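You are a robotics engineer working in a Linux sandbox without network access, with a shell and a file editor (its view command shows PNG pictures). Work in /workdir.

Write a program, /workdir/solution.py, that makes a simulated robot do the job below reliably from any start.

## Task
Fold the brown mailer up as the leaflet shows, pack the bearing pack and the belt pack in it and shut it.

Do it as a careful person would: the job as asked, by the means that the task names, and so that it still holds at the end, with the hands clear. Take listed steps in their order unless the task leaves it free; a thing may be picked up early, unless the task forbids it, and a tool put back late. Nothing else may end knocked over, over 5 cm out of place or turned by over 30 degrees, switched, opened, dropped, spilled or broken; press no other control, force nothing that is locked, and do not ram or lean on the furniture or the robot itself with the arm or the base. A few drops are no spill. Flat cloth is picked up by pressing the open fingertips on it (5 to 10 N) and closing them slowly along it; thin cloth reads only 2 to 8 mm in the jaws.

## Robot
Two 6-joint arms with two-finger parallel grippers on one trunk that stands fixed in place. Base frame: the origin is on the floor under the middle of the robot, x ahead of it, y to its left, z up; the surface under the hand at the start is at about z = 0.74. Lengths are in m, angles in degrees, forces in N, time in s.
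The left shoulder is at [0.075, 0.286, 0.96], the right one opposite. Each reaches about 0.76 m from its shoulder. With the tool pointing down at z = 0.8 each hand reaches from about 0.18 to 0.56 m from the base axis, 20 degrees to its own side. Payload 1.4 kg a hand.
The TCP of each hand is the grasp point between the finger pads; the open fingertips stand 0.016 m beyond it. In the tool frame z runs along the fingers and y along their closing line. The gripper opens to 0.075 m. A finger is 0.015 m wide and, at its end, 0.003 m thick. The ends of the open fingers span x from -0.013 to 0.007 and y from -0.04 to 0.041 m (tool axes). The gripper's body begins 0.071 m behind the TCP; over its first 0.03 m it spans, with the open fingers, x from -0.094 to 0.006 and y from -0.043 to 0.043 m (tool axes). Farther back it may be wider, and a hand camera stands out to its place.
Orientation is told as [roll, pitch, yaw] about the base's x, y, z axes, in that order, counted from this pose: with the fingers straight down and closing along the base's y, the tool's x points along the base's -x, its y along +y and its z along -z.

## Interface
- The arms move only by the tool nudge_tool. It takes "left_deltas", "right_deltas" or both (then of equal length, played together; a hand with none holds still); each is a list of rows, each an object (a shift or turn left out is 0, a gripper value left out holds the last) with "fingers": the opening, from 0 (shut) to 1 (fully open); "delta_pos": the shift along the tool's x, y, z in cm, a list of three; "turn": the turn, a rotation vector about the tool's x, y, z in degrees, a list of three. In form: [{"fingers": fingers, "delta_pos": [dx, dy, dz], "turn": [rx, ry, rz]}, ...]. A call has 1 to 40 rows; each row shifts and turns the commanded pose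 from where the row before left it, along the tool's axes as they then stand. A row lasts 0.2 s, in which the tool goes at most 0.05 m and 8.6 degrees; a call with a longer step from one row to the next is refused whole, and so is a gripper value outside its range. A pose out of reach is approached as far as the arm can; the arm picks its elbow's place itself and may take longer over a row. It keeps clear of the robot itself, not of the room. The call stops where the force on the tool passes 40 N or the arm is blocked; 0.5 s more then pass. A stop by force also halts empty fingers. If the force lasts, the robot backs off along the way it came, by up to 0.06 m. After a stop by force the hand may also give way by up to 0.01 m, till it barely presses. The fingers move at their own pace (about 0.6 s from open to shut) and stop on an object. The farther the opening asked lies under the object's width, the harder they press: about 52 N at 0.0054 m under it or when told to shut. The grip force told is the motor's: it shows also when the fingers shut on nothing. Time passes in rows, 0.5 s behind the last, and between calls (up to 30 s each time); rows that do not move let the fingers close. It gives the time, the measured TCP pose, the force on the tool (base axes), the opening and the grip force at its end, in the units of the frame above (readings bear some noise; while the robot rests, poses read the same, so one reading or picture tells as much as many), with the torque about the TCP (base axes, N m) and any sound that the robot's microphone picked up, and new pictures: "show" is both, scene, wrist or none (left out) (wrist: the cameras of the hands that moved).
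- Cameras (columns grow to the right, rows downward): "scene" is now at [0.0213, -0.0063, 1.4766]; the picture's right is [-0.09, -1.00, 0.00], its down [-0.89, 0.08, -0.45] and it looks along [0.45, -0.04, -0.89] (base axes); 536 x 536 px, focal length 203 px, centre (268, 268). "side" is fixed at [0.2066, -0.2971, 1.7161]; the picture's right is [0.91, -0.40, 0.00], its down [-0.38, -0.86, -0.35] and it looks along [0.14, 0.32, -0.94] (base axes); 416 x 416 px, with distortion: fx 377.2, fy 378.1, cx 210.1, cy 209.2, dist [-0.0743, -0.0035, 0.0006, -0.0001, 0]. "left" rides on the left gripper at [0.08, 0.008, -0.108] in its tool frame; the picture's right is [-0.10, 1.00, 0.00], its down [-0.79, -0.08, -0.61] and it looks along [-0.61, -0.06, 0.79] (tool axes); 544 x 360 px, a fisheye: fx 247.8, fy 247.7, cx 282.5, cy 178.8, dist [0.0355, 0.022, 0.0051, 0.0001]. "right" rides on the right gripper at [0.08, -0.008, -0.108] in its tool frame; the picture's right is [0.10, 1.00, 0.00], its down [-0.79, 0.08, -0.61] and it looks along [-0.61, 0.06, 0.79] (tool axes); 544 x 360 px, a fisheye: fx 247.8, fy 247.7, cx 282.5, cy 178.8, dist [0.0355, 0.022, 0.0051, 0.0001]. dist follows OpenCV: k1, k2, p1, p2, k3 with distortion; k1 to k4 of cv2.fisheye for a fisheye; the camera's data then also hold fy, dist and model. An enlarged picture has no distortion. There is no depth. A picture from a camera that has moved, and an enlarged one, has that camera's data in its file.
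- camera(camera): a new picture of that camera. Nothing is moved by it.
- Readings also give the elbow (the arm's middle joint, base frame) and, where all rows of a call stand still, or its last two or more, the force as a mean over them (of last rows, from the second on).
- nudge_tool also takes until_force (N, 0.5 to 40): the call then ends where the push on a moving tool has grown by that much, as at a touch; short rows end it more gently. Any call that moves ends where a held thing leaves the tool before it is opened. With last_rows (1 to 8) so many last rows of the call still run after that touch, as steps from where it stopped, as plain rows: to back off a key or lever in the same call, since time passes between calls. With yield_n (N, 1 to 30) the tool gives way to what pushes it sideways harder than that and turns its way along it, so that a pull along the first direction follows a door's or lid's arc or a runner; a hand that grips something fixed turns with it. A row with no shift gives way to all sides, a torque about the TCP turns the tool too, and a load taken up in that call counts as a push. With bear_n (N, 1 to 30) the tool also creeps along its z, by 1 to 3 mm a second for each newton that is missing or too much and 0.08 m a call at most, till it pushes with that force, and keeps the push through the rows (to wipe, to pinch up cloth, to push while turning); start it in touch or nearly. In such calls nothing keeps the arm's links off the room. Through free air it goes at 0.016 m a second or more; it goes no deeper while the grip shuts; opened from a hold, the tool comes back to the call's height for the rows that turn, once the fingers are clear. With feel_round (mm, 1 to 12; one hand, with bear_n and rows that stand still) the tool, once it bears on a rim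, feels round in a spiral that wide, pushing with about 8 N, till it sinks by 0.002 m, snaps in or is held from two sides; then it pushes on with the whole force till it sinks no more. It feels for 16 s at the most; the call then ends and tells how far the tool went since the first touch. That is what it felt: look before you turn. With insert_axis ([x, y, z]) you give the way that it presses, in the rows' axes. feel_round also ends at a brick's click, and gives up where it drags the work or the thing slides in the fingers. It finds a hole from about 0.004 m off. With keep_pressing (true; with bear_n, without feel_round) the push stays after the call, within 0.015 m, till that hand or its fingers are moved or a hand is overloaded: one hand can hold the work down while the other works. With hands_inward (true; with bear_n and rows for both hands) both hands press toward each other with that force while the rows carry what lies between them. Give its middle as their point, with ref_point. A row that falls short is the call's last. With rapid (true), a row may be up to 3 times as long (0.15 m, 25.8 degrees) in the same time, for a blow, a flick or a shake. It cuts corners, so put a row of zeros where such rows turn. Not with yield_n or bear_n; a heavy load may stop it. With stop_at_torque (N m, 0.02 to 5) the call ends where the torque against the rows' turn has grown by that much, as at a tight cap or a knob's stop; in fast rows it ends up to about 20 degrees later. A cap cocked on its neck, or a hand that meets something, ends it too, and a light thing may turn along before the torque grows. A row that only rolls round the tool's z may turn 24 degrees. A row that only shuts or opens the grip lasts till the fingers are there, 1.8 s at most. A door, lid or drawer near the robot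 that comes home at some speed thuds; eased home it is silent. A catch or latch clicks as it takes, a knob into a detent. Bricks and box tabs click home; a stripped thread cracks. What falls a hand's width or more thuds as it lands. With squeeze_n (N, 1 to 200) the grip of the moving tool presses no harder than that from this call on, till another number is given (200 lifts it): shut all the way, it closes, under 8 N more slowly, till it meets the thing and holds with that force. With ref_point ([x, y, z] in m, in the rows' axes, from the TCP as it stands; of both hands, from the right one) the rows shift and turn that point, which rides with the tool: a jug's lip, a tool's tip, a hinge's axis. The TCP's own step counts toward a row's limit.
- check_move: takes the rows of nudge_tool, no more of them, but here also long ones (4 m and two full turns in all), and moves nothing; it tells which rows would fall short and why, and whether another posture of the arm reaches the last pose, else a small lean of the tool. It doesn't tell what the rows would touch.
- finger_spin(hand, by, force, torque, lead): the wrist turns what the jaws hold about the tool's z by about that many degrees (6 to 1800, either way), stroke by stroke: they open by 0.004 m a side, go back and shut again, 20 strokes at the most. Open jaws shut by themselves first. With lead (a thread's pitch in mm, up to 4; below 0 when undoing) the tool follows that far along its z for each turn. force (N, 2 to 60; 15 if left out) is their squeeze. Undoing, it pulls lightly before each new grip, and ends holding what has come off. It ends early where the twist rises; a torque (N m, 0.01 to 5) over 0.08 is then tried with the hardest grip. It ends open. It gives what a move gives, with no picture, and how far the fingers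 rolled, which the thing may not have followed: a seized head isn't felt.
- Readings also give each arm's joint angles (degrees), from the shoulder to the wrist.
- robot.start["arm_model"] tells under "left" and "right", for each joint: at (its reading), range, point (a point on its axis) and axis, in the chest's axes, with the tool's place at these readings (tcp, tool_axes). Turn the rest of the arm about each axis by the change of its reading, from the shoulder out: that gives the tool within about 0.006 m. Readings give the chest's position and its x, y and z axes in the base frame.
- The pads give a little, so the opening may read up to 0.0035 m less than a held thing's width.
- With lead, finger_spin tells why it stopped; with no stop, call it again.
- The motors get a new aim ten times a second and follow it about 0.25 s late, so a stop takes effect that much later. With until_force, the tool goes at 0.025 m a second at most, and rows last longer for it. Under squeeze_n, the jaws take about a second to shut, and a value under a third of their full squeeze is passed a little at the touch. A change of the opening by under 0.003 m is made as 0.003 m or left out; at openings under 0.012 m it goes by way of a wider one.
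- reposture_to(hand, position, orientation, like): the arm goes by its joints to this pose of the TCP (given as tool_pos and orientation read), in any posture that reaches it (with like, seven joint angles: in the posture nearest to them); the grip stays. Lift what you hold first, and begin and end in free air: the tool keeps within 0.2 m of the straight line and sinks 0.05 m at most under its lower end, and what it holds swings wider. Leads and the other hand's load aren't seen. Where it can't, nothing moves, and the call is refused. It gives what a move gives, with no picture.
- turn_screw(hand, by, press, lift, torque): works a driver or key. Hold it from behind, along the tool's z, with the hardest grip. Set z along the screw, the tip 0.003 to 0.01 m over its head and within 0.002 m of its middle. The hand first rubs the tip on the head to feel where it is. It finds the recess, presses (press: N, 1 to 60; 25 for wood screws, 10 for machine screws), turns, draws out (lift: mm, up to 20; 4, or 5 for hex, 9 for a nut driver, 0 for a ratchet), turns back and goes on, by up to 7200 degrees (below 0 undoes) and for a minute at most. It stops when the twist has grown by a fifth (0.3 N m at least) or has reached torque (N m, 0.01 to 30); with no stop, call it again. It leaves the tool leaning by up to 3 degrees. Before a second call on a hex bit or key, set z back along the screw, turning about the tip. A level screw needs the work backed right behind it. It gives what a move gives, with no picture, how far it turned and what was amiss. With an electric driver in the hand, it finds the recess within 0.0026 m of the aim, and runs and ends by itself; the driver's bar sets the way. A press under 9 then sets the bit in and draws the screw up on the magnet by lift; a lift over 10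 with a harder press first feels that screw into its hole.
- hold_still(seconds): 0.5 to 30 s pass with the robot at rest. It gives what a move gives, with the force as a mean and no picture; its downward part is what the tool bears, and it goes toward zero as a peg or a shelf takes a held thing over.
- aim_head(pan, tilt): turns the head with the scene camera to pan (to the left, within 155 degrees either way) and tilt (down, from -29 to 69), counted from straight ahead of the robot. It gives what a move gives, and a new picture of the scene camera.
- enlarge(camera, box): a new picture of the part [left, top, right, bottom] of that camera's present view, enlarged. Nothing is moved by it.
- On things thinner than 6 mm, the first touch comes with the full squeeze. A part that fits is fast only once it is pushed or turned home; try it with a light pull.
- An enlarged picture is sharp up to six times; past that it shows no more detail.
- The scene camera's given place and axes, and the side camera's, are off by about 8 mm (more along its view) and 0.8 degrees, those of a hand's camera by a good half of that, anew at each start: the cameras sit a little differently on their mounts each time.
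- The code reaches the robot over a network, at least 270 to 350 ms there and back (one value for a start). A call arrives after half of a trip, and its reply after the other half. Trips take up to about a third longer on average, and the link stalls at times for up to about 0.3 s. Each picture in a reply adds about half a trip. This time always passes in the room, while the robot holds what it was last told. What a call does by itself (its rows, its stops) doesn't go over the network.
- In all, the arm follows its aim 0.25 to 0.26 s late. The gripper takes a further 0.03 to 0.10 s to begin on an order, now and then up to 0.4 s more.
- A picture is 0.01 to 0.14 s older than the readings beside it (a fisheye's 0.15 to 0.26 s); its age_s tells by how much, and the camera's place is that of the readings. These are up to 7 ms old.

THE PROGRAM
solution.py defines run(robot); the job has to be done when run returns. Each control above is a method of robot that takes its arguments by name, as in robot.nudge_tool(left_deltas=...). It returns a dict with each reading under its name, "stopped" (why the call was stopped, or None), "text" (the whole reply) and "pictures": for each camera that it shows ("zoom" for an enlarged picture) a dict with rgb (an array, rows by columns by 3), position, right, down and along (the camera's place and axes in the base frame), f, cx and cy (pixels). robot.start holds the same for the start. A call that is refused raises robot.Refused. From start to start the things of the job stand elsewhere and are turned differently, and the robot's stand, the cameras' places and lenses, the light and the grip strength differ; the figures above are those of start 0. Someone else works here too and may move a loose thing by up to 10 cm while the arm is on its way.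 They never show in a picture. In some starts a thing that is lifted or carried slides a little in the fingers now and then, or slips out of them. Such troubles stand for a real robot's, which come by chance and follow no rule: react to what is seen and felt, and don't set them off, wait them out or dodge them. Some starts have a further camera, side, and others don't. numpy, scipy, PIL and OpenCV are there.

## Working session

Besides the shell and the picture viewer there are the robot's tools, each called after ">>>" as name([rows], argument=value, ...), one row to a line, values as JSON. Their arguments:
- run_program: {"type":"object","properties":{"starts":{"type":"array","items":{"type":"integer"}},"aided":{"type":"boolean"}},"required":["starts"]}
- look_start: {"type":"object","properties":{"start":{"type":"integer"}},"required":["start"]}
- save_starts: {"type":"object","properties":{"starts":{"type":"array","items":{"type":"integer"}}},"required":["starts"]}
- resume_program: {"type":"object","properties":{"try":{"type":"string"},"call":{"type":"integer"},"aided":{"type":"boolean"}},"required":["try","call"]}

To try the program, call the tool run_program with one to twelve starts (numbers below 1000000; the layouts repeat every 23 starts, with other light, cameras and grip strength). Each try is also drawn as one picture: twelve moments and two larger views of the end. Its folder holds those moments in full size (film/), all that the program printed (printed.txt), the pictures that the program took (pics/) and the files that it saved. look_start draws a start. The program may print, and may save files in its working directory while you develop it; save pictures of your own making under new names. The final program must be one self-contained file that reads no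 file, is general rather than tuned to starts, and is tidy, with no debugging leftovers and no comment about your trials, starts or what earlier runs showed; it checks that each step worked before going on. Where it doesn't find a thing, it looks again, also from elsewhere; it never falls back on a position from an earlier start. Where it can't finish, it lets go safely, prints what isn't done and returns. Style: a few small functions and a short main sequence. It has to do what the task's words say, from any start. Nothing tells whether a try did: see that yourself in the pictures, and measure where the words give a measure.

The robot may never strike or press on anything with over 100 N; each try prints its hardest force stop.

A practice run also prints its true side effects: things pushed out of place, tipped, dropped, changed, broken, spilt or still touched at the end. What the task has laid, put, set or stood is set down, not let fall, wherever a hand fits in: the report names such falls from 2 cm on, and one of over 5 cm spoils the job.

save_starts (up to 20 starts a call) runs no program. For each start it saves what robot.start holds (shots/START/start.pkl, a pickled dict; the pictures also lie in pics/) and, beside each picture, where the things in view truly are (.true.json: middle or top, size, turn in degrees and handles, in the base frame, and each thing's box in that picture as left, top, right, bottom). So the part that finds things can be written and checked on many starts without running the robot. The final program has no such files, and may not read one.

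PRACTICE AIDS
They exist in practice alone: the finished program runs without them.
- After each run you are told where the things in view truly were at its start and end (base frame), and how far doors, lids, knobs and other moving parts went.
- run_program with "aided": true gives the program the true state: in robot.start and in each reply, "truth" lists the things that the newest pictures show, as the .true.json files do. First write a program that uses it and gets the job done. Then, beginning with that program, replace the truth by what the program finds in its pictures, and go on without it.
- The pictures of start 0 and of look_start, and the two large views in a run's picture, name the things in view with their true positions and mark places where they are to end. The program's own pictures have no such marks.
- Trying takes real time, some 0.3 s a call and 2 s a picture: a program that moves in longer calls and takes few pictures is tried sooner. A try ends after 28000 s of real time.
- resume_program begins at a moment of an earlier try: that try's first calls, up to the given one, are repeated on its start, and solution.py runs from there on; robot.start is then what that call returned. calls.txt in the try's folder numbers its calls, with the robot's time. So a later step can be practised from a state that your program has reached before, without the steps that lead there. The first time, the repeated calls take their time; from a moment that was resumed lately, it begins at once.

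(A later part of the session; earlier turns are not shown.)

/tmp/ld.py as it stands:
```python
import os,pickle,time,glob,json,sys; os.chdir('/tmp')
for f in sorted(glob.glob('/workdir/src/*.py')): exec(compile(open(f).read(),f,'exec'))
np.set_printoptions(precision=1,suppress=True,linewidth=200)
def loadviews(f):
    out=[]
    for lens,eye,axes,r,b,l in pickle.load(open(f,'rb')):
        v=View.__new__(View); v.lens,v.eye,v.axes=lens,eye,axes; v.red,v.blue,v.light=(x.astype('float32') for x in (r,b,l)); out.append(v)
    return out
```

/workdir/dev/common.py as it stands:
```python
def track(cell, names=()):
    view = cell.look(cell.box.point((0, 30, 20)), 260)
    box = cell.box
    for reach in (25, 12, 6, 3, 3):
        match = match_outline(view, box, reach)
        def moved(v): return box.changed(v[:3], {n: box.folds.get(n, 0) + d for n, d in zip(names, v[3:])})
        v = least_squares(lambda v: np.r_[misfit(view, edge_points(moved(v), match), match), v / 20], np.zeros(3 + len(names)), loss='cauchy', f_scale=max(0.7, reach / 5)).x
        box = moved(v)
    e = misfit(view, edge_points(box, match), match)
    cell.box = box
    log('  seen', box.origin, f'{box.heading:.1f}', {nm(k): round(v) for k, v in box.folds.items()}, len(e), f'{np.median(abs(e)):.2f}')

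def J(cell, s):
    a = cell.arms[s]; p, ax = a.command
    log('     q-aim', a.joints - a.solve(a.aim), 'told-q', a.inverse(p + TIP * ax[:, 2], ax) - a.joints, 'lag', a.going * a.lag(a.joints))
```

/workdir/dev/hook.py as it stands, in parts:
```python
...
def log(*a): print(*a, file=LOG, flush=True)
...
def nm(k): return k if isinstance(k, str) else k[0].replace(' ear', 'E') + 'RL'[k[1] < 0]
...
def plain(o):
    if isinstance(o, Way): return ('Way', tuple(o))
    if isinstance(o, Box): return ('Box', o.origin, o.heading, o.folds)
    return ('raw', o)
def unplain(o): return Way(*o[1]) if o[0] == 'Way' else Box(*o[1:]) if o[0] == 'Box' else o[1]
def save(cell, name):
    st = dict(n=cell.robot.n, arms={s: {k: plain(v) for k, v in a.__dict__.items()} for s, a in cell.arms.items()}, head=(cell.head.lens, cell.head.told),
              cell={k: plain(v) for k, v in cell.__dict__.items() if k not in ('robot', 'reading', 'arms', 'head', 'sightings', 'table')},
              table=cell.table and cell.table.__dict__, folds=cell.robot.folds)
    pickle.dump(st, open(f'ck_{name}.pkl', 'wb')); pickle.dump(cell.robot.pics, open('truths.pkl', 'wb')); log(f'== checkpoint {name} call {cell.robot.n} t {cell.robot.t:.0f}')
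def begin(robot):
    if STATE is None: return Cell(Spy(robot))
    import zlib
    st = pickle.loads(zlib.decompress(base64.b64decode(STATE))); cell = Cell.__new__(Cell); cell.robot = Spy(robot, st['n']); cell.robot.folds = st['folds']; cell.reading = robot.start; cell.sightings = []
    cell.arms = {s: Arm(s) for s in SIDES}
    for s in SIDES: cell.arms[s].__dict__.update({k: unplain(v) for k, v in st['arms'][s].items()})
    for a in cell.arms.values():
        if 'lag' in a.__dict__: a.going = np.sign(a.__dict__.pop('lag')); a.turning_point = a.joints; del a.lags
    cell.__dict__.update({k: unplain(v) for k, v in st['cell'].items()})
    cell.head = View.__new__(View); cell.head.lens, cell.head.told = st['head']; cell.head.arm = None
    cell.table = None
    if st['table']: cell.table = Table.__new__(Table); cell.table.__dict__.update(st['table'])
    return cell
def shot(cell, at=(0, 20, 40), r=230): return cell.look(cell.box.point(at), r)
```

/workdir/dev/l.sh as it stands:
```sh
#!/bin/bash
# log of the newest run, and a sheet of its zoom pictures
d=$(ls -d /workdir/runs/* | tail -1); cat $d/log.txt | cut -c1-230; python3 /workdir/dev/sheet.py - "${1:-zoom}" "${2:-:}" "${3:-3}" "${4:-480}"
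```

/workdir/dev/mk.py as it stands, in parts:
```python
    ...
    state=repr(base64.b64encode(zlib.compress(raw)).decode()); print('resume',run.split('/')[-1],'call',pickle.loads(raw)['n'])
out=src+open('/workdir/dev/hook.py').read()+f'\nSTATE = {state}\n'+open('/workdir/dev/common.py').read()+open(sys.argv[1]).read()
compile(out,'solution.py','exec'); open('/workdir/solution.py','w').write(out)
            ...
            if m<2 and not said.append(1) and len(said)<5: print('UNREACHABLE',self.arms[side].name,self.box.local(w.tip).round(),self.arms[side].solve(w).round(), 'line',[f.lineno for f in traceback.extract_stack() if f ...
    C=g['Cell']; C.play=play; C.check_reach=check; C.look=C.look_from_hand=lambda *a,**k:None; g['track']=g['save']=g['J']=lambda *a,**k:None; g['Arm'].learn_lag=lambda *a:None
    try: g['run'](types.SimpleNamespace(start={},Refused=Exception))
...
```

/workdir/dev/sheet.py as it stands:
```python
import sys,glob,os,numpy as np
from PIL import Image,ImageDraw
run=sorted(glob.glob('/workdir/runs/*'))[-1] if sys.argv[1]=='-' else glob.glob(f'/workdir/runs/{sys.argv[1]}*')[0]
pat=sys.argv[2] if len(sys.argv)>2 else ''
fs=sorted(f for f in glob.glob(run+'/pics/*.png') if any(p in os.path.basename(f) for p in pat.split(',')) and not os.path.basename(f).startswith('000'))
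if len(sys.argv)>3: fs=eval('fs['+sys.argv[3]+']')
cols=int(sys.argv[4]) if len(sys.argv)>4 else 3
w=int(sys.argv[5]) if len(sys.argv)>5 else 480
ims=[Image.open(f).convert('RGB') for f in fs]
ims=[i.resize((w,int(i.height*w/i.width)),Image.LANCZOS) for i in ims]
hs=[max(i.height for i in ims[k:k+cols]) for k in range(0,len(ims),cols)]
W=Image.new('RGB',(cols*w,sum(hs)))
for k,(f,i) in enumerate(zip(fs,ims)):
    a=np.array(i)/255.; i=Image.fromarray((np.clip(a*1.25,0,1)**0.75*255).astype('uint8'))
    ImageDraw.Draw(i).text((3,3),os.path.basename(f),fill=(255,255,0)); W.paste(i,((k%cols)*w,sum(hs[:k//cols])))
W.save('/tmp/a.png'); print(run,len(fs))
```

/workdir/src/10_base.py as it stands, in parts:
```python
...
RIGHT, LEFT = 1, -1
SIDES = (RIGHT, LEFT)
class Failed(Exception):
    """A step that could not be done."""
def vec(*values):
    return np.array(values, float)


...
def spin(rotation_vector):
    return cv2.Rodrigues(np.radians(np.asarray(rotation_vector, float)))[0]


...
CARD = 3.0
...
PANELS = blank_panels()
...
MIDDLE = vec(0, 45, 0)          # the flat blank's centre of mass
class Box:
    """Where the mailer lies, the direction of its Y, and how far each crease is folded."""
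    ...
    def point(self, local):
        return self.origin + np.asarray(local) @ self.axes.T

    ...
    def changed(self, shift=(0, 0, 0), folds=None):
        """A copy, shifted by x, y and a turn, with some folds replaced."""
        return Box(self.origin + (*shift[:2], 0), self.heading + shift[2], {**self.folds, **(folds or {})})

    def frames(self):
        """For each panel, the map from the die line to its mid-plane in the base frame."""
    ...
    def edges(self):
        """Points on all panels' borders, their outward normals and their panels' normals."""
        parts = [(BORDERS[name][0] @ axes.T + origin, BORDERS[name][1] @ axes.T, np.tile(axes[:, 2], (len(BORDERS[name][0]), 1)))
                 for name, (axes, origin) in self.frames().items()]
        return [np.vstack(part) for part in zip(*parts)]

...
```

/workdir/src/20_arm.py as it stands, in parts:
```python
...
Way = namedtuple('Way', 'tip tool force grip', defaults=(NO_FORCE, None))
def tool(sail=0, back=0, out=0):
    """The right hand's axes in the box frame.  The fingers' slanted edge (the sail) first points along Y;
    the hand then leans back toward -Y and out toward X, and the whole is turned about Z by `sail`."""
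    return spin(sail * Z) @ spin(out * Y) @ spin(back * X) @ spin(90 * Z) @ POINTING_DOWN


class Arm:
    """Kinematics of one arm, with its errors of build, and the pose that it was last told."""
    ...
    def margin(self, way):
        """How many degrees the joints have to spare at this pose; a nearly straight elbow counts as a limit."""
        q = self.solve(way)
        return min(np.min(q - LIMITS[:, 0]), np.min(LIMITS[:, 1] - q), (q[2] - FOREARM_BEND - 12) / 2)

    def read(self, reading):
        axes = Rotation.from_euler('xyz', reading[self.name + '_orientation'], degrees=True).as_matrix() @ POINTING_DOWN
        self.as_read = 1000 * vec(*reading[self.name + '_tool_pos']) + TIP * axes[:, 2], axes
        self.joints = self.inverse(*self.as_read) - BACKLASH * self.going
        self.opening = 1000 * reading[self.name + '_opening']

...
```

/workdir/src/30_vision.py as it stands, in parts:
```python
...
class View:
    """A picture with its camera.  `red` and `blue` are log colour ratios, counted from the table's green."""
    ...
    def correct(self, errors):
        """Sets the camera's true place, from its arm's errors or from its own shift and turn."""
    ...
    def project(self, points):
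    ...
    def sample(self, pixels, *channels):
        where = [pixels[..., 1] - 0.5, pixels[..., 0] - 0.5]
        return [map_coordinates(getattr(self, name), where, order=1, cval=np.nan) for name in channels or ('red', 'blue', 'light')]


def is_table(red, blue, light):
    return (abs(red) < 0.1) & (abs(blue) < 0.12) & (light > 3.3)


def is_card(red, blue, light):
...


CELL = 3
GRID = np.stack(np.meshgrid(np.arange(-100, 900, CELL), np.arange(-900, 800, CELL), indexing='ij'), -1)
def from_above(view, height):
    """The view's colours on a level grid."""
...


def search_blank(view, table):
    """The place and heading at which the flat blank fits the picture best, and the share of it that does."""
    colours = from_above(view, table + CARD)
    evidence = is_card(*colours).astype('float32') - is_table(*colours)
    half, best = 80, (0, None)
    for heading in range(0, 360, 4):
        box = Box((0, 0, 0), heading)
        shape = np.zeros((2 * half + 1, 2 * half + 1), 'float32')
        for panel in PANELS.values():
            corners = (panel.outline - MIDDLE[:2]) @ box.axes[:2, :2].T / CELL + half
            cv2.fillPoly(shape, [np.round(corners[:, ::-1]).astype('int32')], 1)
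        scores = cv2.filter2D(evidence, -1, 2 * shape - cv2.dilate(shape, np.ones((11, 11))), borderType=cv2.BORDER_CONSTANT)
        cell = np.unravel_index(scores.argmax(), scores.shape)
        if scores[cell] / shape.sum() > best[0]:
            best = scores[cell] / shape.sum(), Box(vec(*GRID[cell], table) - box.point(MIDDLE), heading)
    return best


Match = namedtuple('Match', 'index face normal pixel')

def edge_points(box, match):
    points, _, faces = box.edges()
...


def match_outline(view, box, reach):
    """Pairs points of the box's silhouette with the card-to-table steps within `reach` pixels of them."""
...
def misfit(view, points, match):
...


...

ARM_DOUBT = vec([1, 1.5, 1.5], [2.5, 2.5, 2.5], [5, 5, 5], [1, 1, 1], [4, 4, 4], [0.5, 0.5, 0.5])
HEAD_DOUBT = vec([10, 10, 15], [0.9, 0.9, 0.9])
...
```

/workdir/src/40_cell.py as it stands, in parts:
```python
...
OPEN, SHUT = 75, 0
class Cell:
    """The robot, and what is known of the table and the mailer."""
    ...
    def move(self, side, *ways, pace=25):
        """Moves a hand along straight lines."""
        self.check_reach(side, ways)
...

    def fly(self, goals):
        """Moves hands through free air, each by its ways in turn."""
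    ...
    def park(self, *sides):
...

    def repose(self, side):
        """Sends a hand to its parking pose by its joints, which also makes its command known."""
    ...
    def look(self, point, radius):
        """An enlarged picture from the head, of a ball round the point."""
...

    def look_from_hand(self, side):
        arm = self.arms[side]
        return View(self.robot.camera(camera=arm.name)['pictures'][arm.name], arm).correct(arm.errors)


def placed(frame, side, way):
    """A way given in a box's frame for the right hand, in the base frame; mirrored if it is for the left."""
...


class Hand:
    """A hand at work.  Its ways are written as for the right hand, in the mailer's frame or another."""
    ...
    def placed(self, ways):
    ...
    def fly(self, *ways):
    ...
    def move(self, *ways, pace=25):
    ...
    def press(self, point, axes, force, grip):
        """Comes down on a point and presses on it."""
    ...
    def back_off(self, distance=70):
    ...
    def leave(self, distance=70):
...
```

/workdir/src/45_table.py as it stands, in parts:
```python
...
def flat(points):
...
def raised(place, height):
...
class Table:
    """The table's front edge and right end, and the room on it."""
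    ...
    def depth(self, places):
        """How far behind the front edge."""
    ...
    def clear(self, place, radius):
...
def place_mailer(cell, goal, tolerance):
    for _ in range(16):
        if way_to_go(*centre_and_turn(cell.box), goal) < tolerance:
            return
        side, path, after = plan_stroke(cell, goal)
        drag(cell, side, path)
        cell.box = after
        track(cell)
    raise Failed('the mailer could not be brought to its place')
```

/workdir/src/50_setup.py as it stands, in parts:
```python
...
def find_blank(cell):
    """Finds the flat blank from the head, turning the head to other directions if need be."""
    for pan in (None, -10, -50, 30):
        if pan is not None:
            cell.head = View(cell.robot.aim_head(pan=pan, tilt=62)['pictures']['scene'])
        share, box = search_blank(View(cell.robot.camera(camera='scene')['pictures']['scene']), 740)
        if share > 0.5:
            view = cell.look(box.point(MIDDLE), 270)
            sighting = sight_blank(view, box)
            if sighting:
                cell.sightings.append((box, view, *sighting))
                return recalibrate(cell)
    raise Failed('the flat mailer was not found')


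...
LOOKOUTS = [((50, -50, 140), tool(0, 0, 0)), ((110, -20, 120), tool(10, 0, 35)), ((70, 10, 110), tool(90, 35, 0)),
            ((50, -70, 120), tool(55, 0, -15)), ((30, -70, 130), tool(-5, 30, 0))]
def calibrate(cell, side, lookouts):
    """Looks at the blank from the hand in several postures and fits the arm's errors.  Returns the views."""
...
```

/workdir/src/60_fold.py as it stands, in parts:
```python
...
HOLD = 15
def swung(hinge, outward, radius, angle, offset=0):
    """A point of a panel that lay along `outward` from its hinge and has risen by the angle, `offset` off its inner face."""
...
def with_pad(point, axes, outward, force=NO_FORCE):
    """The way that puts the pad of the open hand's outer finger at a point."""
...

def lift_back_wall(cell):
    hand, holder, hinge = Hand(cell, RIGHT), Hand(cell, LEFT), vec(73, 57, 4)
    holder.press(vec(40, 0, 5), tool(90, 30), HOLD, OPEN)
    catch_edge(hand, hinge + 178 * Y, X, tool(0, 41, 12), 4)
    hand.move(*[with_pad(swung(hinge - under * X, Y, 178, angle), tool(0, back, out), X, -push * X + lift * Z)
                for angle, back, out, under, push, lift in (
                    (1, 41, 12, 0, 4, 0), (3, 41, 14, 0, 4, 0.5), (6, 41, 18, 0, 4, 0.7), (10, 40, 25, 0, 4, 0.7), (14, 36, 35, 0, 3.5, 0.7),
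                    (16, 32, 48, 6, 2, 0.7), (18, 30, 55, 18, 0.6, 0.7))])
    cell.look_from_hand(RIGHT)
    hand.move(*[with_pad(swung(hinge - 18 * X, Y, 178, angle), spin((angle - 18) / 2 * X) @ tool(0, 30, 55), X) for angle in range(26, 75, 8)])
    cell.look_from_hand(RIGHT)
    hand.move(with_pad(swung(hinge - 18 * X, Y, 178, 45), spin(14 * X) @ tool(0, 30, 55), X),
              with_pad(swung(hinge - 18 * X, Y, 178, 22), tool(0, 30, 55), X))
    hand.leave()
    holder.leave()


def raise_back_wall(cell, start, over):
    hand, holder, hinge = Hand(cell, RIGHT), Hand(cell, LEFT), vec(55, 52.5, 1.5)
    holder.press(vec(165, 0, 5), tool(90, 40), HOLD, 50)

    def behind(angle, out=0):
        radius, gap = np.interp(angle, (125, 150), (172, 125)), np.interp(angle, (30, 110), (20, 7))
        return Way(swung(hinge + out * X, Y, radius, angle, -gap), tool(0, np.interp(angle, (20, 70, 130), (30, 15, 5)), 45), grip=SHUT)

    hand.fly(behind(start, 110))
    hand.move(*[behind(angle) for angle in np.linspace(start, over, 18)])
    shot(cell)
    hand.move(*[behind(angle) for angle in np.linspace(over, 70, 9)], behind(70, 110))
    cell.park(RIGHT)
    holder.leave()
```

View /tmp/a.png

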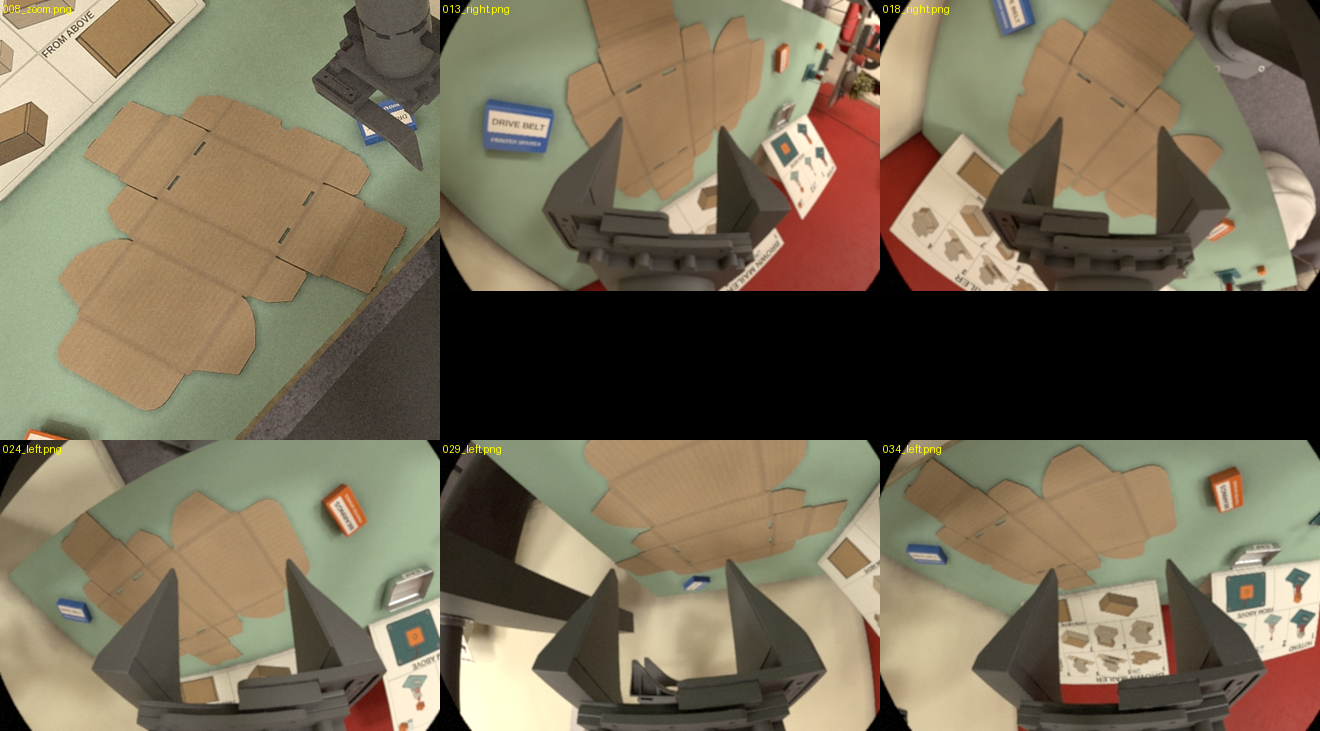

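```bash
cd /workdir; python3 - <<'E'
import re
p='src/30_vision.py'; s=open(p).read()
a=s.index('def search_blank'); b=s.index("Match = namedtuple")
s=s[:a]+'''def search_mailer(view, box):
    """The place and heading at which the mailer, folded like `box`, fits the picture best, and the share of it that does."""
    height, middle = box.origin[2] + CARD, box.point(MIDDLE)
    colours = from_above(view, height)
    evidence = is_card(*colours).astype('float32') - is_table(*colours)
    half, best = 100, (0, box)
    for heading in range(0, 360, 4):
        turned = Box(middle - spin((heading - 90) * Z) @ MIDDLE, heading, box.folds)
        shape = np.zeros((2 * half + 1, 2 * half + 1), 'float32')
        for name, (axes, origin) in turned.frames().items():
            rays = origin + PANELS[name].outline @ axes[:, :2].T - view.eye
            corners = (view.eye + rays * (height - view.eye[2]) / rays[:, 2:] - middle) / CELL + half
            cv2.fillPoly(shape, [np.round(corners[:, 1::-1]).astype('int32')], 1)
        scores = cv2.filter2D(evidence, -1, 2 * shape - cv2.dilate(shape, np.ones((11, 11))), borderType=cv2.BORDER_CONSTANT)
        spot = np.unravel_index(scores.argmax(), scores.shape)
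        if scores[spot] / shape.sum() > best[0]:
            best = scores[spot] / shape.sum(), turned.changed((*GRID[spot] - middle[:2], 0))
    return best


Pack = namedtuple('Pack', 'length width berth is_its_colour')
PACK_HEIGHT = 17
PACKS = {'belt pack': Pack(70, 48, 39, lambda red, blue, light: (blue > 0.4) & (red < 0.05)),
         'bearing pack': Pack(64, 38, -41, lambda red, blue, light: (red > 0.64) & (blue < -0.3))}


def sight_pack(view, pack, height):
    """A pack's frame, X along its length.  Its footprint is what its outline covers both at its foot and at its top."""
    hulls = []
    for level in (height, height + PACK_HEIGHT):
        mask = cv2.morphologyEx(pack.is_its_colour(*from_above(view, level)).astype('uint8'), cv2.MORPH_CLOSE, np.ones((11, 11)))
        hulls.append([cv2.convexHull(GRID[c[:, 0, 1], c[:, 0, 0]].astype('float32'))
                      for c in cv2.findContours(mask, cv2.RETR_EXTERNAL, cv2.CHAIN_APPROX_NONE)[0] if len(c) > 30])
    for area, common in (cv2.intersectConvexConvex(foot, top) for foot in hulls[0] for top in hulls[1]):
        if area > 0.6 * pack.length * pack.width:
            centre, size, angle = cv2.minAreaRect(common)
            if abs(max(size) + CELL - pack.length) < 10 and abs(min(size) + CELL - pack.width) < 10:
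                return Box((*centre, height), angle + 90 * (size[0] > size[1]))
    return None


'''+s[b:]
a=s.index('ARM_DOUBT')
s=s[:a]+'''def fit_mailer(view, box, creases):
    """Fits the mailer's place and the named creases to its outline.  Returns None where the picture belies the fit."""
    def moved(change):
        return box.changed(change[:3], {name: box.folds.get(name, 0) + turn for name, turn in zip(creases, change[3:])})

    for reach in (25, 12, 6, 3, 3):
        match = match_outline(view, box, reach)
        box = moved(least_squares(lambda change: np.r_[misfit(view, edge_points(moved(change), match), match), change / 20],
                                  np.zeros(3 + len(creases)), loss='cauchy', f_scale=max(0.7, reach / 5), max_nfev=8).x)
    points, outward, _ = box.edges()
    table_on_card = is_table(*view.sample(view.project(points - 5 * outward)))
    return box if len(match.index) > 30 and table_on_card.mean() < 0.06 else None


'''+s[a:]
open(p,'w').write(s)

p='src/40_cell.py'; s=open(p).read()
s=s.replace('''    def look_from_hand(self, side):''','''    def overview(self):
        return View(self.robot.camera(camera='scene')['pictures']['scene']).correct(self.head_errors)

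    def track(self, *creases):
        """Looks where the mailer is now and how far the named creases are folded; searches for it if it was moved."""
        for attempt in range(3):
            guess = search_mailer(self.overview(), self.box)[1] if attempt else self.box
            found = fit_mailer(self.look(guess.point((0, 30, 20)), 260), guess, creases)
            if found:
                self.box = found
                return
        raise Failed('the mailer is not where, or not folded as, it should be')

    def look_from_hand(self, side):''')
open(p,'w').write(s)
p='src/45_table.py'; s=open(p).read(); s=s.replace('track(cell)','cell.track()'); open(p,'w').write(s)
p='src/50_setup.py'; s=open(p).read()
s=s.replace("search_blank(View(cell.robot.camera(camera='scene')['pictures']['scene']), 740)","search_mailer(cell.overview(), Box((400, 0, 740), 0))")
open(p,'w').write(s)
E
cat > /tmp/t1.py <<'E'
exec(open('/tmp/ld.py').read())
for st in (21,7,13):
    vs=loadviews(f'/workdir/runs/017_start{st}/views.pkl')
    tr={e['name']:e for e in json.load(open(f'/workdir/shots/{st}/pics/000_scene.true.json'))['things']}
    for n,p in PACKS.items():
        t=tr.get(n); out=[]
        t0=time.time()
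        for v in vs:
            b=sight_pack(v,p,740)
            out.append('-' if b is None else f"({b.origin[0]-1000*t['centre'][0]:.0f},{b.origin[1]-1000*t['centre'][1]:.0f},{(b.heading-90-t['yaw']+90)%180-90:.0f})")
        print(st,n,t['centre'],' '.join(out),f'{(time.time()-t0)/len(vs):.2f}')
E
python3 /tmp/t1.py
```

```text
21 belt pack [0.551, -0.329, 0.748] (2,10,0) (2,10,0) - (1,11,0) - (1,11,1) - - - - - 0.07
21 bearing pack [0.484, 0.314, 0.748] - - - - - - (-7,4,0) - - - - 0.07
7 belt pack [0.377, -0.353, 0.748] (-4,1,-1) (-4,1,-1) - - (-5,2,-0) (-4,1,-1) - - - (-7,2,-1) - 0.05
7 bearing pack [0.36, 0.166, 0.748] (-1,-3,1) - - - - (-0,-1,1) (0,-1,1) - - (-1,-1,-2) - 0.05
13 belt pack [0.14, -0.555, 0.748] (10,-5,5) - - - - - - - - - - 0.05
13 bearing pack [0.556, -0.075, 0.748] - - - - - - - - - - - 0.05
```

```bash
cd /workdir; cat >> src/50_setup.py <<'E'
def get_ready(cell):
    for side in SIDES:
        cell.repose(side)
    find_blank(cell)
    views = calibrate(cell, RIGHT, LOOKOUTS) + calibrate(cell, LEFT, LOOKOUTS)
    views = [view.correct(view.arm.errors) for view in views] + [cell.overview()]
    cell.table = Table(views, cell.box)
    for name, pack in PACKS.items():
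        found = next(filter(None, (sight_pack(view, pack, cell.box.origin[2]) for view in views)), None)
        if found:
            cell.packs[name] = found
            cell.table.clear(flat(found.origin), 70)


E
python3 - <<'E'
p='/workdir/src/60_fold.py'; s=open(p).read()
a=s.index('def lift_back_wall'); b=s.index('def raise_back_wall')
s=s[:a]+'''def lift_back_wall(cell):
    """Tips the blank over the table's edge, gets a finger under the tuck flap and bends the back wall up."""
    hand, holder, hinge = Hand(cell, RIGHT), Hand(cell, LEFT), vec(55, 52.5, 1.5)
    overhang = 96 - cell.table.depth(flat(cell.box.origin))

    def under(angle, out=0):
        return Way(swung(hinge + out * X, Y, 176, angle), tool(0, 25, 50), grip=SHUT)

    hand.fly(under(6, 60))
    holder.fly(Way(vec(35, -96, 40), tool(90, 30), grip=SHUT))
    holder.move(Way(vec(35, -96, 5), tool(90, 30)), Way(vec(35, -96, -overhang / 4), tool(90, 30), -1.5 * Z), pace=8)
    cell.look_from_hand(RIGHT), shot(cell)
    hand.move(under(6))
    cell.look_from_hand(RIGHT)
    holder.back_off(40)
    holder.press(vec(40, -20, 5), tool(90, 40), HOLD, 30)
    shot(cell)
    hand.move(*[under(angle) for angle in range(12, 91, 6)])
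    shot(cell)
    hand.move(*[under(angle) for angle in range(84, 30, -6)], under(30, 110))
    cell.park(RIGHT)
    holder.leave()


'''+s[b:]
open(p,'w').write(s)
p='/workdir/dev/hook.py'; s=open(p).read()
s=s.replace("    return ('raw', o)","    if isinstance(o, dict): return ('dict', {k: plain(v) for k, v in o.items()})\n    return ('raw', o)")
s=s.replace("if o[0] == 'Box' else o[1]","if o[0] == 'Box' else {k: unplain(v) for k, v in o[1].items()} if o[0] == 'dict' else o[1]")
s=s.replace("""    for a in cell.arms.values():
        if 'lag' in a.__dict__: a.going = np.sign(a.__dict__.pop('lag')); a.turning_point = a.joints; del a.lags
""","")
s+='''_track = Cell.track
def track(self, *names):
    _track(self, *names); b = self.box
    log('  seen', b.origin, f'{b.heading:.1f}', ' '.join(f'{nm(k)}={v:.0f}' for k, v in b.folds.items()))
Cell.track = track
'''
open(p,'w').write(s)
p='/workdir/dev/common.py'; s=open(p).read(); open(p,'w').write(s[s.index('def J'):])
p='/workdir/dev/mk.py'; s=open(p).read()
s=s.replace("C.look=C.look_from_hand=","C.look=C.overview=C.track=C.look_from_hand=").replace("g['track']=g['save']","g['place_mailer']=lambda c,goal,t:setattr(c,'box',Box_(goal.origin,goal.heading,c.box.folds)); Box_=g['Box']; g['save']")
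open(p,'w').write(s)
E
cat > dev/x.py <<'E'
def run(robot):
    cell = begin(robot)
    global VERBOSE
    VERBOSE = False
    get_ready(cell)
    T = cell.table
    log('table', T.edge, np.degrees(np.angle(T.inward)), T.end, {k: (v.origin, v.heading) for k, v in cell.packs.items()})
    save(cell, 'cal')
    VERBOSE = True
    place_mailer(cell, Box(raised((T.edge + 58 - 10j) * T.inward, cell.box.origin[2]), np.degrees(np.angle(T.inward))), 16)
    save(cell, 'A')
    lift_back_wall(cell)
    cell.box = cell.box.changed(folds={'back': 45}); cell.track('back')
    save(cell, 'lifted')
E
python3 dev/mk.py dev/x.py; cat > /tmp/t2.py <<'E'
exec(open('/tmp/ld.py').read())
arms={s:Arm(s) for s in SIDES}
def m(side,p,t,xs=(241,291,341,391),y=-10,h=0):
    return [int(arms[side].margin(placed(Box((x,y,740),h),side,Way(vec(*p),t)))) for x in xs]
hinge=vec(55,52.5,1.5)
print(m(LEFT,(35,-96,-10),tool(90,30)),m(LEFT,(35,-96,40),tool(90,30)),m(LEFT,(40,-20,5),tool(90,40)))
for a,o in ((6,60),(6,0),(30,0),(60,0),(90,0),(30,110)): print(a,o,m(RIGHT,swung(hinge+o*X,Y,176,a),tool(0,25,50)))
E
python3 /tmp/t2.py
```

```text
[22, 28, 36, 45] [25, 30, 38, 48] [23, 33, 44, 46]
6 60 [46, 40, 32, 21]
6 0 [46, 39, 31, 20]
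30 0 [49, 42, 35, 25]
60 0 [38, 49, 42, 35]
90 0 [23, 33, 43, 46]
30 110 [42, 42, 34, 25]
```

>>> run_program(starts=[21], aided=true)

```text
start 21: the program ran to its end; ended at 121 s after 57 calls; force stops 0; side effects: none; picture: runs/027_start21/film.png
truly, at the start (base frame, m): brown mailer middle [0.459, 0.015, 0.741], turned -99.0 degrees; bearing pack middle [0.484, 0.314, 0.748], turned -34.0 degrees; brown mailer inside top [0.463, 0.014, 0.743], turned -99.0 degrees; belt pack middle [0.551, -0.329, 0.748], turned 99.0 degrees; brown mailer left front ear middle [0.398, 0.134, 0.741], turned to -0.0 degrees (shut 90.0, open 0.0); brown mailer front wall middle [0.379, 0.028, 0.741], turned to 0.0 degrees (shut 90.0, open 0.0); brown mailer right front ear middle [0.363, -0.079, 0.741], turned to -0.0 degrees (shut 90.0, open 0.0); brown mailer left outer wall middle [0.478, 0.131, 0.741], turned to -0.0 degrees (shut 90.0, open 0.0); brown mailer left wall top middle [0.484, 0.163, 0.741], turned to 0.0 degrees (shut 90.0, open 0.0); brown mailer left inner wall middle [0.489, 0.194, 0.741], turned to 0.0 degrees (shut 90.0, open 0.0); brown mailer right wall top middle [0.435, -0.133, 0.741], turned to 0.0 degrees (shut 90.0, open 0.0); brown mailer right inner wall middle [0.43, -0.165, 0.741], turned to 0.0 degrees (shut 90.0, open 0.0); brown mailer right outer wall middle [0.44, -0.101, 0.741], turned to -0.0 degrees (shut 90.0, open 0.0); brown mailer left back ear middle [0.556, 0.108, 0.741], turned to 0.0 degrees (shut 90.0, open 0.0); brown mailer right back ear middle [0.521, -0.105, 0.741], turned to 0.0 degrees (shut 90.0, open 0.0); brown mailer back wall middle [0.54, 0.002, 0.741], turned to -0.0 degrees (shut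 90.0, open 0.0)
truly, at the end (base frame, m): brown mailer middle [0.372, 0.006, 0.742], turned -90.0 degrees; bearing pack middle [0.484, 0.314, 0.748], turned -34.0 degrees; brown mailer inside top [0.376, 0.006, 0.743], turned -90.0 degrees; belt pack middle [0.551, -0.329, 0.748], turned 99.0 degrees; brown mailer left inner wall middle [0.371, 0.187, 0.742], turned to -0.0 degrees (shut 90.0, open 0.0); brown mailer left front ear middle [0.292, 0.113, 0.741], turned to 0.3 degrees (shut 90.0, open 0.0); brown mailer right inner wall middle [0.373, -0.176, 0.742], turned to 0.0 degrees (shut 90.0, open 0.0); brown mailer left wall top middle [0.372, 0.155, 0.742], turned to 0.2 degrees (shut 90.0, open 0.0); brown mailer right front ear middle [0.292, -0.103, 0.741], turned to 0.0 degrees (shut 90.0, open 0.0); brown mailer right wall top middle [0.373, -0.144, 0.742], turned to -0.0 degrees (shut 90.0, open 0.0); brown mailer left outer wall middle [0.372, 0.123, 0.742], turned to 0.1 degrees (shut 90.0, open 0.0); brown mailer right outer wall middle [0.373, -0.112, 0.742], turned to 0.1 degrees (shut 90.0, open 0.0); silicone sock middle [0.423, 0.498, 0.75], turned -90.0 degrees; brown mailer left back ear middle [0.452, 0.114, 0.742], turned to 0.0 degrees (shut 90.0, open 0.0); brown mailer front wall middle [0.291, 0.005, 0.741], turned to -1.2 degrees (shut 90.0, open 0.0); brown mailer right back ear middle [0.453, -0.102, 0.742], turned to 0.2 degrees (shut 90.0, open 0.0)
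truly, parts that move: brown mailer left front ear turns from 90 (shut) to 0 (open) degrees: -0 at the start, -0 to 0.3 on the way, 0.3 at the end; brown mailer front wall turns from 90 (shut) to 0 (open) degrees: 0 at the start, -3.3 to 0.2 on the way, -1.2 at the end; brown mailer right front ear turns from 90 (shut) to 0 (open) degrees: -0 at the start, -0 to -0 on the way, 0 at the end; brown mailer left outer wall turns from 90 (shut) to 0 (open) degrees: -0 at the start, -0.1 to 0.1 on the way, 0.1 at the end; brown mailer left wall top turns from 90 (shut) to 0 (open) degrees: 0 at the start, 0 to 0.3 on the way, 0.2 at the end; brown mailer left inner wall turns from 90 (shut) to 0 (open) degrees: 0 at the start, 0 to 0 on the way, -0 at the end; brown mailer right wall top turns from 90 (shut) to 0 (open) degrees: 0 at the start, 0 to 0 on the way, -0 at the end; brown mailer right inner wall turns from 90 (shut) to 0 (open) degrees: 0 at the start, 0 to 0 on the way, 0 at the end
```

```bash
cd /workdir; dev/l.sh zoom,right -7: 4 380 | tail -42
```

```text
  [21] TRUE [0.459, 0.015, 0.741] -9.0 tilt 0 
  [23] TRUE [0.459, 0.015, 0.741] -9.0 tilt 0 
  [25] TRUE [0.459, 0.015, 0.741] -9.0 tilt 0 
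  [27] TRUE [0.459, 0.015, 0.741] -9.0 tilt 0 
table 329.57829368220536 1.2562850289563277 -432.22312458372016 {'belt pack': (array([ 553.3, -319. ,  739.6]), 8.746169090270996), 'bearing pack': (array([477.2, 319.1, 739.6]), 57.9946174621582)}
== checkpoint cal call 27 t 48
28 55s l aim [-60.  30.  48.] err [ 2.6 -2.1 -7.1] F [-4. -9.  0.] o 0.0
29 57s l aim [-60.  30.   3.] err [ 1.4 -4.8 -0.4] F [ 1.  5. 12.] o 0.0
30 62s l aim [-31. -50.  48.] err [-3.8  1.3 -3. ] F [-2. -1. -4.] o 0.0
31 65s l aim [-243. -270.  190.] err [-3.1 -2.8 -0.9] F [0. 4. 2.] o 0.0
  [32] TRUE [0.406, 0.007, 0.742] -6.0 tilt 0 
  seen [403.8  12.4 739.6] 355.5 
33 69s l aim [-120.   -0.   48.] err [ 2.3 -3.6 -1.7] F [-4. -8.  1.] o 0.0
34 71s l aim [-120.   -0.    3.] err [-0.2 -6.9 -1. ] F [-1. -1.  9.] o 0.0
35 75s l aim [-104.  -32.   48.] err [-0.2  0.5 -1.6] F [-1.  1. -3.] o 0.0
36 78s l aim [-273. -201.  190.] err [ 0.9 -2.4 -1.8] F [1. 4. 2.] o 0.0
  [37] TRUE [0.386, -0.001, 0.742] -4.0 tilt 0 
  seen [384.7   3.7 739.6] 356.9 
== checkpoint A call 37 t 78
38 82s r aim [115. 228.  20.] err [ 1.8 -0.9 -3.9] F [ 1. -8.  4.] o 0.0
39 86s l aim [-35. -96.  40.] err [-4.2 -2.1 -1.1] F [-1.  0.  4.] o 0.0
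40 89s l aim [-35. -96. -10.] err [-4.7 -4.2 -1.9] F [-1.  1.  5.] o 0.0
  [41] TRUE [0.373, -0.004, 0.761] -7.0 tilt 26 front=-2
  [42] TRUE [0.373, -0.004, 0.761] -7.0 tilt 26 front=-2
43 92s r aim [ 55. 228.  20.] err [ 0.5 -1.6  1.5] F [ 2. -9.  4.] o 0.0
  [44] TRUE [0.374, -0.004, 0.761] -6.0 tilt 25 front=-3
45 94s l aim [-55. -96.  24.] err [-1.5  1.6 -0.3] F [ 3.  2. -1.] o 0.0
46 96s l aim [-40. -20.  45.] err [-4.7  3.1  3.2] F [-2. -8.  1.] o 29.9
47 98s l aim [-40. -20.   5.] err [-5.9 -6.1 -2.2] F [-1.  2. 23.] o 29.9
  [48] TRUE [0.372, 0.006, 0.741] 0.0 tilt 0 
49 103s r aim [ 55.  53. 177.] err [ 1.8  0.4 -3.7] F [-1.  7. -1.] o 0.0
  [50] TRUE [0.372, 0.006, 0.741] 0.0 tilt 0 
51 107s r aim [165. 205.  89.] err [1.5 1.9 0.1] F [ -1. -10.   1.] o 0.0
52 111s r aim [ 312. -143.  190.] err [ 0.8 -3.5 -1.6] F [1. 4. 3.] o 0.0
53 113s l aim [-85. -20.  59.] err [-2.2 -1.  -0.6] F [ 1. -1. -4.] o 29.9
54 117s l aim [-287. -176.  190.] err [0.5 2.2 1.3] F [1. 5. 2.] o 29.9
  [55] TRUE [0.372, 0.006, 0.742] 0.0 tilt 0 
  [56] TRUE [0.372, 0.006, 0.742] 0.0 tilt 0 
  [57] TRUE [0.372, 0.006, 0.742] 0.0 tilt 0 
  seen [371.2  10.1 739.6] 181.3 back=45
== checkpoint lifted call 57 t 117
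/workdir/runs/027_start21 7
```

View /tmp/a.png

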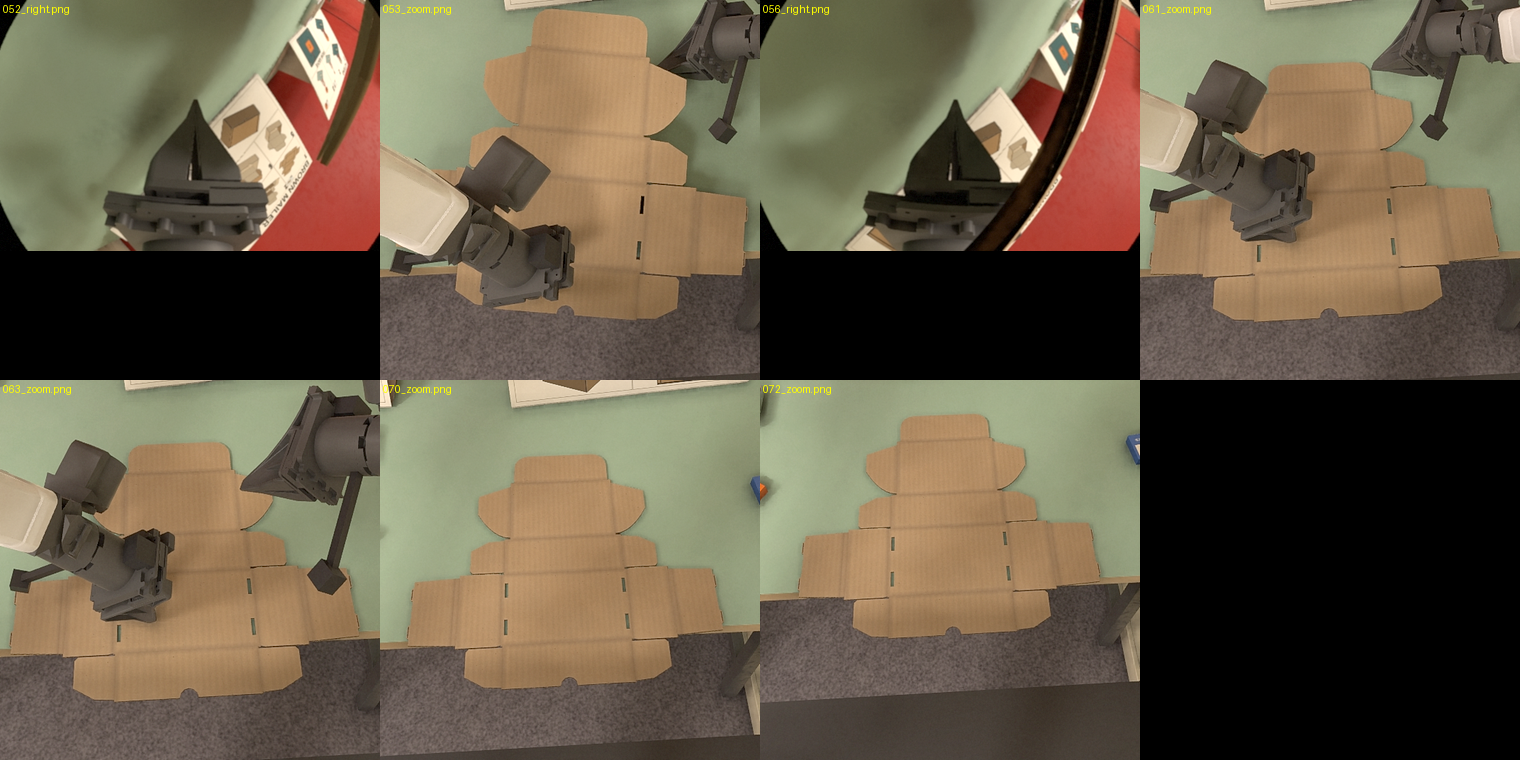

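```bash
cd /workdir; python3 - <<'E'
p='/workdir/src/60_fold.py'; s=open(p).read()
a=s.index('def lift_back_wall'); b=s.index('def raise_back_wall')
s=s[:a]+'''def lift_back_wall(cell):
    """Rocks the blank over the table's edge, gets a finger under the tuck flap and bends the back wall up."""
    hand, holder, hinge = Hand(cell, RIGHT), Hand(cell, LEFT), vec(48, 52.5, 1.5)
    brink = vec(30, -cell.table.depth(flat(cell.box.point(-30 * X))), 5)

    def under(angle, out=0):
        return with_pad(swung(hinge + out * X, Y, 186, angle), spin(max(angle - 20, 0) / 2 * X) @ tool(0, 20, 70), X)

    hand.fly(under(12, 90))
    holder.press(brink, spin(18 * X) @ tool(90, 30), 5, OPEN)
    hand.move(under(12))
    shot(cell)
    holder.move(Way(brink, tool(90, 30), -8 * Z), Way(brink, tool(90, 30), -HOLD * Z))
    shot(cell)
    hand.move(*[under(angle) for angle in range(18, 79, 6)])
    shot(cell)
    hand.move(*[under(angle) for angle in range(72, 23, -6)], under(24, 90))
    cell.park(RIGHT)
    holder.leave()


'''+s[b:]
open(p,'w').write(s)
E
cat > dev/x.py <<'E'
def run(robot):
    cell = begin(robot)
    lift_back_wall(cell)
    cell.box = cell.box.changed(folds={'back': 30}); cell.track('back')
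    save(cell, 'lifted')
E
python3 dev/mk.py dev/x.py 027 A
```

```text
resume 027_start21 call 37
dry run: worst margin [np.float64(18.40383011257191), ('right', array([ 312., -143.,  190.]))]
```

>>> resume_program(try="027_start21", call=37, aided=true)

```text
start 21: the program ran to its end; ended at 113 s after 14 calls; force stops 0; side effects: none; picture: runs/028_start21/film.png
truly, at the start (base frame, m): brown mailer middle [0.459, 0.015, 0.741], turned -99.0 degrees; bearing pack middle [0.484, 0.314, 0.748], turned -34.0 degrees; brown mailer inside top [0.463, 0.014, 0.743], turned -99.0 degrees; belt pack middle [0.551, -0.329, 0.748], turned 99.0 degrees; brown mailer left front ear middle [0.398, 0.134, 0.741], turned to -0.0 degrees (shut 90.0, open 0.0); brown mailer front wall middle [0.379, 0.028, 0.741], turned to 0.0 degrees (shut 90.0, open 0.0); brown mailer right front ear middle [0.363, -0.079, 0.741], turned to -0.0 degrees (shut 90.0, open 0.0); brown mailer left outer wall middle [0.478, 0.131, 0.741], turned to -0.0 degrees (shut 90.0, open 0.0); brown mailer left wall top middle [0.484, 0.163, 0.741], turned to 0.0 degrees (shut 90.0, open 0.0); brown mailer left inner wall middle [0.489, 0.194, 0.741], turned to 0.0 degrees (shut 90.0, open 0.0); brown mailer right wall top middle [0.435, -0.133, 0.741], turned to 0.0 degrees (shut 90.0, open 0.0); brown mailer right inner wall middle [0.43, -0.165, 0.741], turned to 0.0 degrees (shut 90.0, open 0.0); brown mailer right outer wall middle [0.44, -0.101, 0.741], turned to -0.0 degrees (shut 90.0, open 0.0); brown mailer left back ear middle [0.556, 0.108, 0.741], turned to 0.0 degrees (shut 90.0, open 0.0); brown mailer right back ear middle [0.521, -0.105, 0.741],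 turned to 0.0 degrees (shut 90.0, open 0.0); brown mailer back wall middle [0.54, 0.002, 0.741], turned to -0.0 degrees (shut 90.0, open 0.0)
truly, at the end (base frame, m): brown mailer middle [0.386, -0.001, 0.742], turned -94.0 degrees; bearing pack middle [0.484, 0.314, 0.748], turned -34.0 degrees; brown mailer inside top [0.39, -0.001, 0.743], turned -94.0 degrees; belt pack middle [0.551, -0.329, 0.748], turned 99.0 degrees; brown mailer right inner wall middle [0.373, -0.182, 0.742], turned to -0.0 degrees (shut 90.0, open 0.0); brown mailer left front ear middle [0.314, 0.112, 0.741], turned to 0.4 degrees (shut 90.0, open 0.0); brown mailer left inner wall middle [0.399, 0.18, 0.742], turned to 0.0 degrees (shut 90.0, open 0.0); brown mailer right front ear middle [0.298, -0.103, 0.741], turned to 0.0 degrees (shut 90.0, open 0.0); brown mailer right wall top middle [0.375, -0.15, 0.742], turned to -0.0 degrees (shut 90.0, open 0.0); brown mailer left wall top middle [0.397, 0.149, 0.742], turned to 0.3 degrees (shut 90.0, open 0.0); brown mailer right outer wall middle [0.377, -0.118, 0.742], turned to 0.4 degrees (shut 90.0, open 0.0); brown mailer left outer wall middle [0.394, 0.116, 0.742], turned to 0.0 degrees (shut 90.0, open 0.0); silicone sock middle [0.423, 0.498, 0.75], turned -90.0 degrees; brown mailer right back ear middle [0.453, -0.114, 0.757], turned to 0.2 degrees (shut 90.0, open 0.0); brown mailer left back ear middle [0.469, 0.101, 0.757], turned to 0.0 degrees (shut 90.0, open 0.0); brown mailer front wall middle [0.305, 0.005, 0.741], turned to -1.5 degrees (shut 90.0, open 0.0)
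truly, parts that move: brown mailer left front ear turns from 90 (shut) to 0 (open) degrees: -0 at the start, -0 to 0.4 on the way, 0.4 at the end; brown mailer front wall turns from 90 (shut) to 0 (open) degrees: 0 at the start, -7.9 to 0.2 on the way, -1.5 at the end; brown mailer right front ear turns from 90 (shut) to 0 (open) degrees: -0 at the start, -0 to -0 on the way, 0 at the end; brown mailer left outer wall turns from 90 (shut) to 0 (open) degrees: -0 at the start, -0 to 0.1 on the way, 0 at the end; brown mailer left wall top turns from 90 (shut) to 0 (open) degrees: 0 at the start, 0 to 0.3 on the way, 0.3 at the end; brown mailer left inner wall turns from 90 (shut) to 0 (open) degrees: 0 at the start, 0 to 0 on the way, 0 at the end; brown mailer right wall top turns from 90 (shut) to 0 (open) degrees: 0 at the start, 0 to 0 on the way, -0 at the end; brown mailer right inner wall turns from 90 (shut) to 0 (open) degrees: 0 at the start, 0 to 0 on the way, -0 at the end
```

```bash
cd /workdir; dev/l.sh zoom -4: 4 380
```

```text
38 82s r aim [125. 234.  75.] err [-2.2 -1.4 -4.3] F [-0. -9.  3.] o 74.9
39 86s l aim [-30. -57.  45.] err [-1.8 -2.3 -0.5] F [0. 1. 4.] o 74.9
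40 89s l aim [-30. -57.   5.] err [-0.7 -3.   0.1] F [ 0.  1. 10.] o 74.9
41 91s r aim [ 35. 234.  75.] err [-0.1 -0.8  0.1] F [  2. -11.   5.] o 74.9
  [42] TRUE [0.384, -0.001, 0.755] -4.0 tilt 14 front=-8
43 94s l aim [-30. -57.   5.] err [-3.7 -3.2 -2.3] F [ 1. -4. 19.] o 74.9
  [44] TRUE [0.386, -0.001, 0.742] -4.0 tilt 0 front=-4 lid=7 back=11
45 97s r aim [ 35.  74. 214.] err [ 6.8  6.6 -7.5] F [ 1.  7. -4.] o 74.9
  [46] TRUE [0.386, -0.001, 0.742] -4.0 tilt 0 front=-4 lid=9 back=75
47 102s r aim [125. 221. 112.] err [ 2.7 -3.5 -9.8] F [-1.  7. -5.] o 74.9
48 106s r aim [ 312. -143.  190.] err [ 1.4 -0.5 -1.3] F [0. 4. 2.] o 74.9
49 108s l aim [-65. -57.  66.] err [ 0.1  0.2 -2.4] F [ 0. -2. -3.] o 74.9
50 112s l aim [-287. -176.  190.] err [ 1.9 -0.2 -0.3] F [0. 4. 1.] o 74.9
  [51] TRUE [0.386, -0.001, 0.742] -4.0 tilt 0 
  seen [384.6   3.8 739.6] 357.0 back=32
== checkpoint lifted call 51 t 112
/workdir/runs/028_start21 4
```

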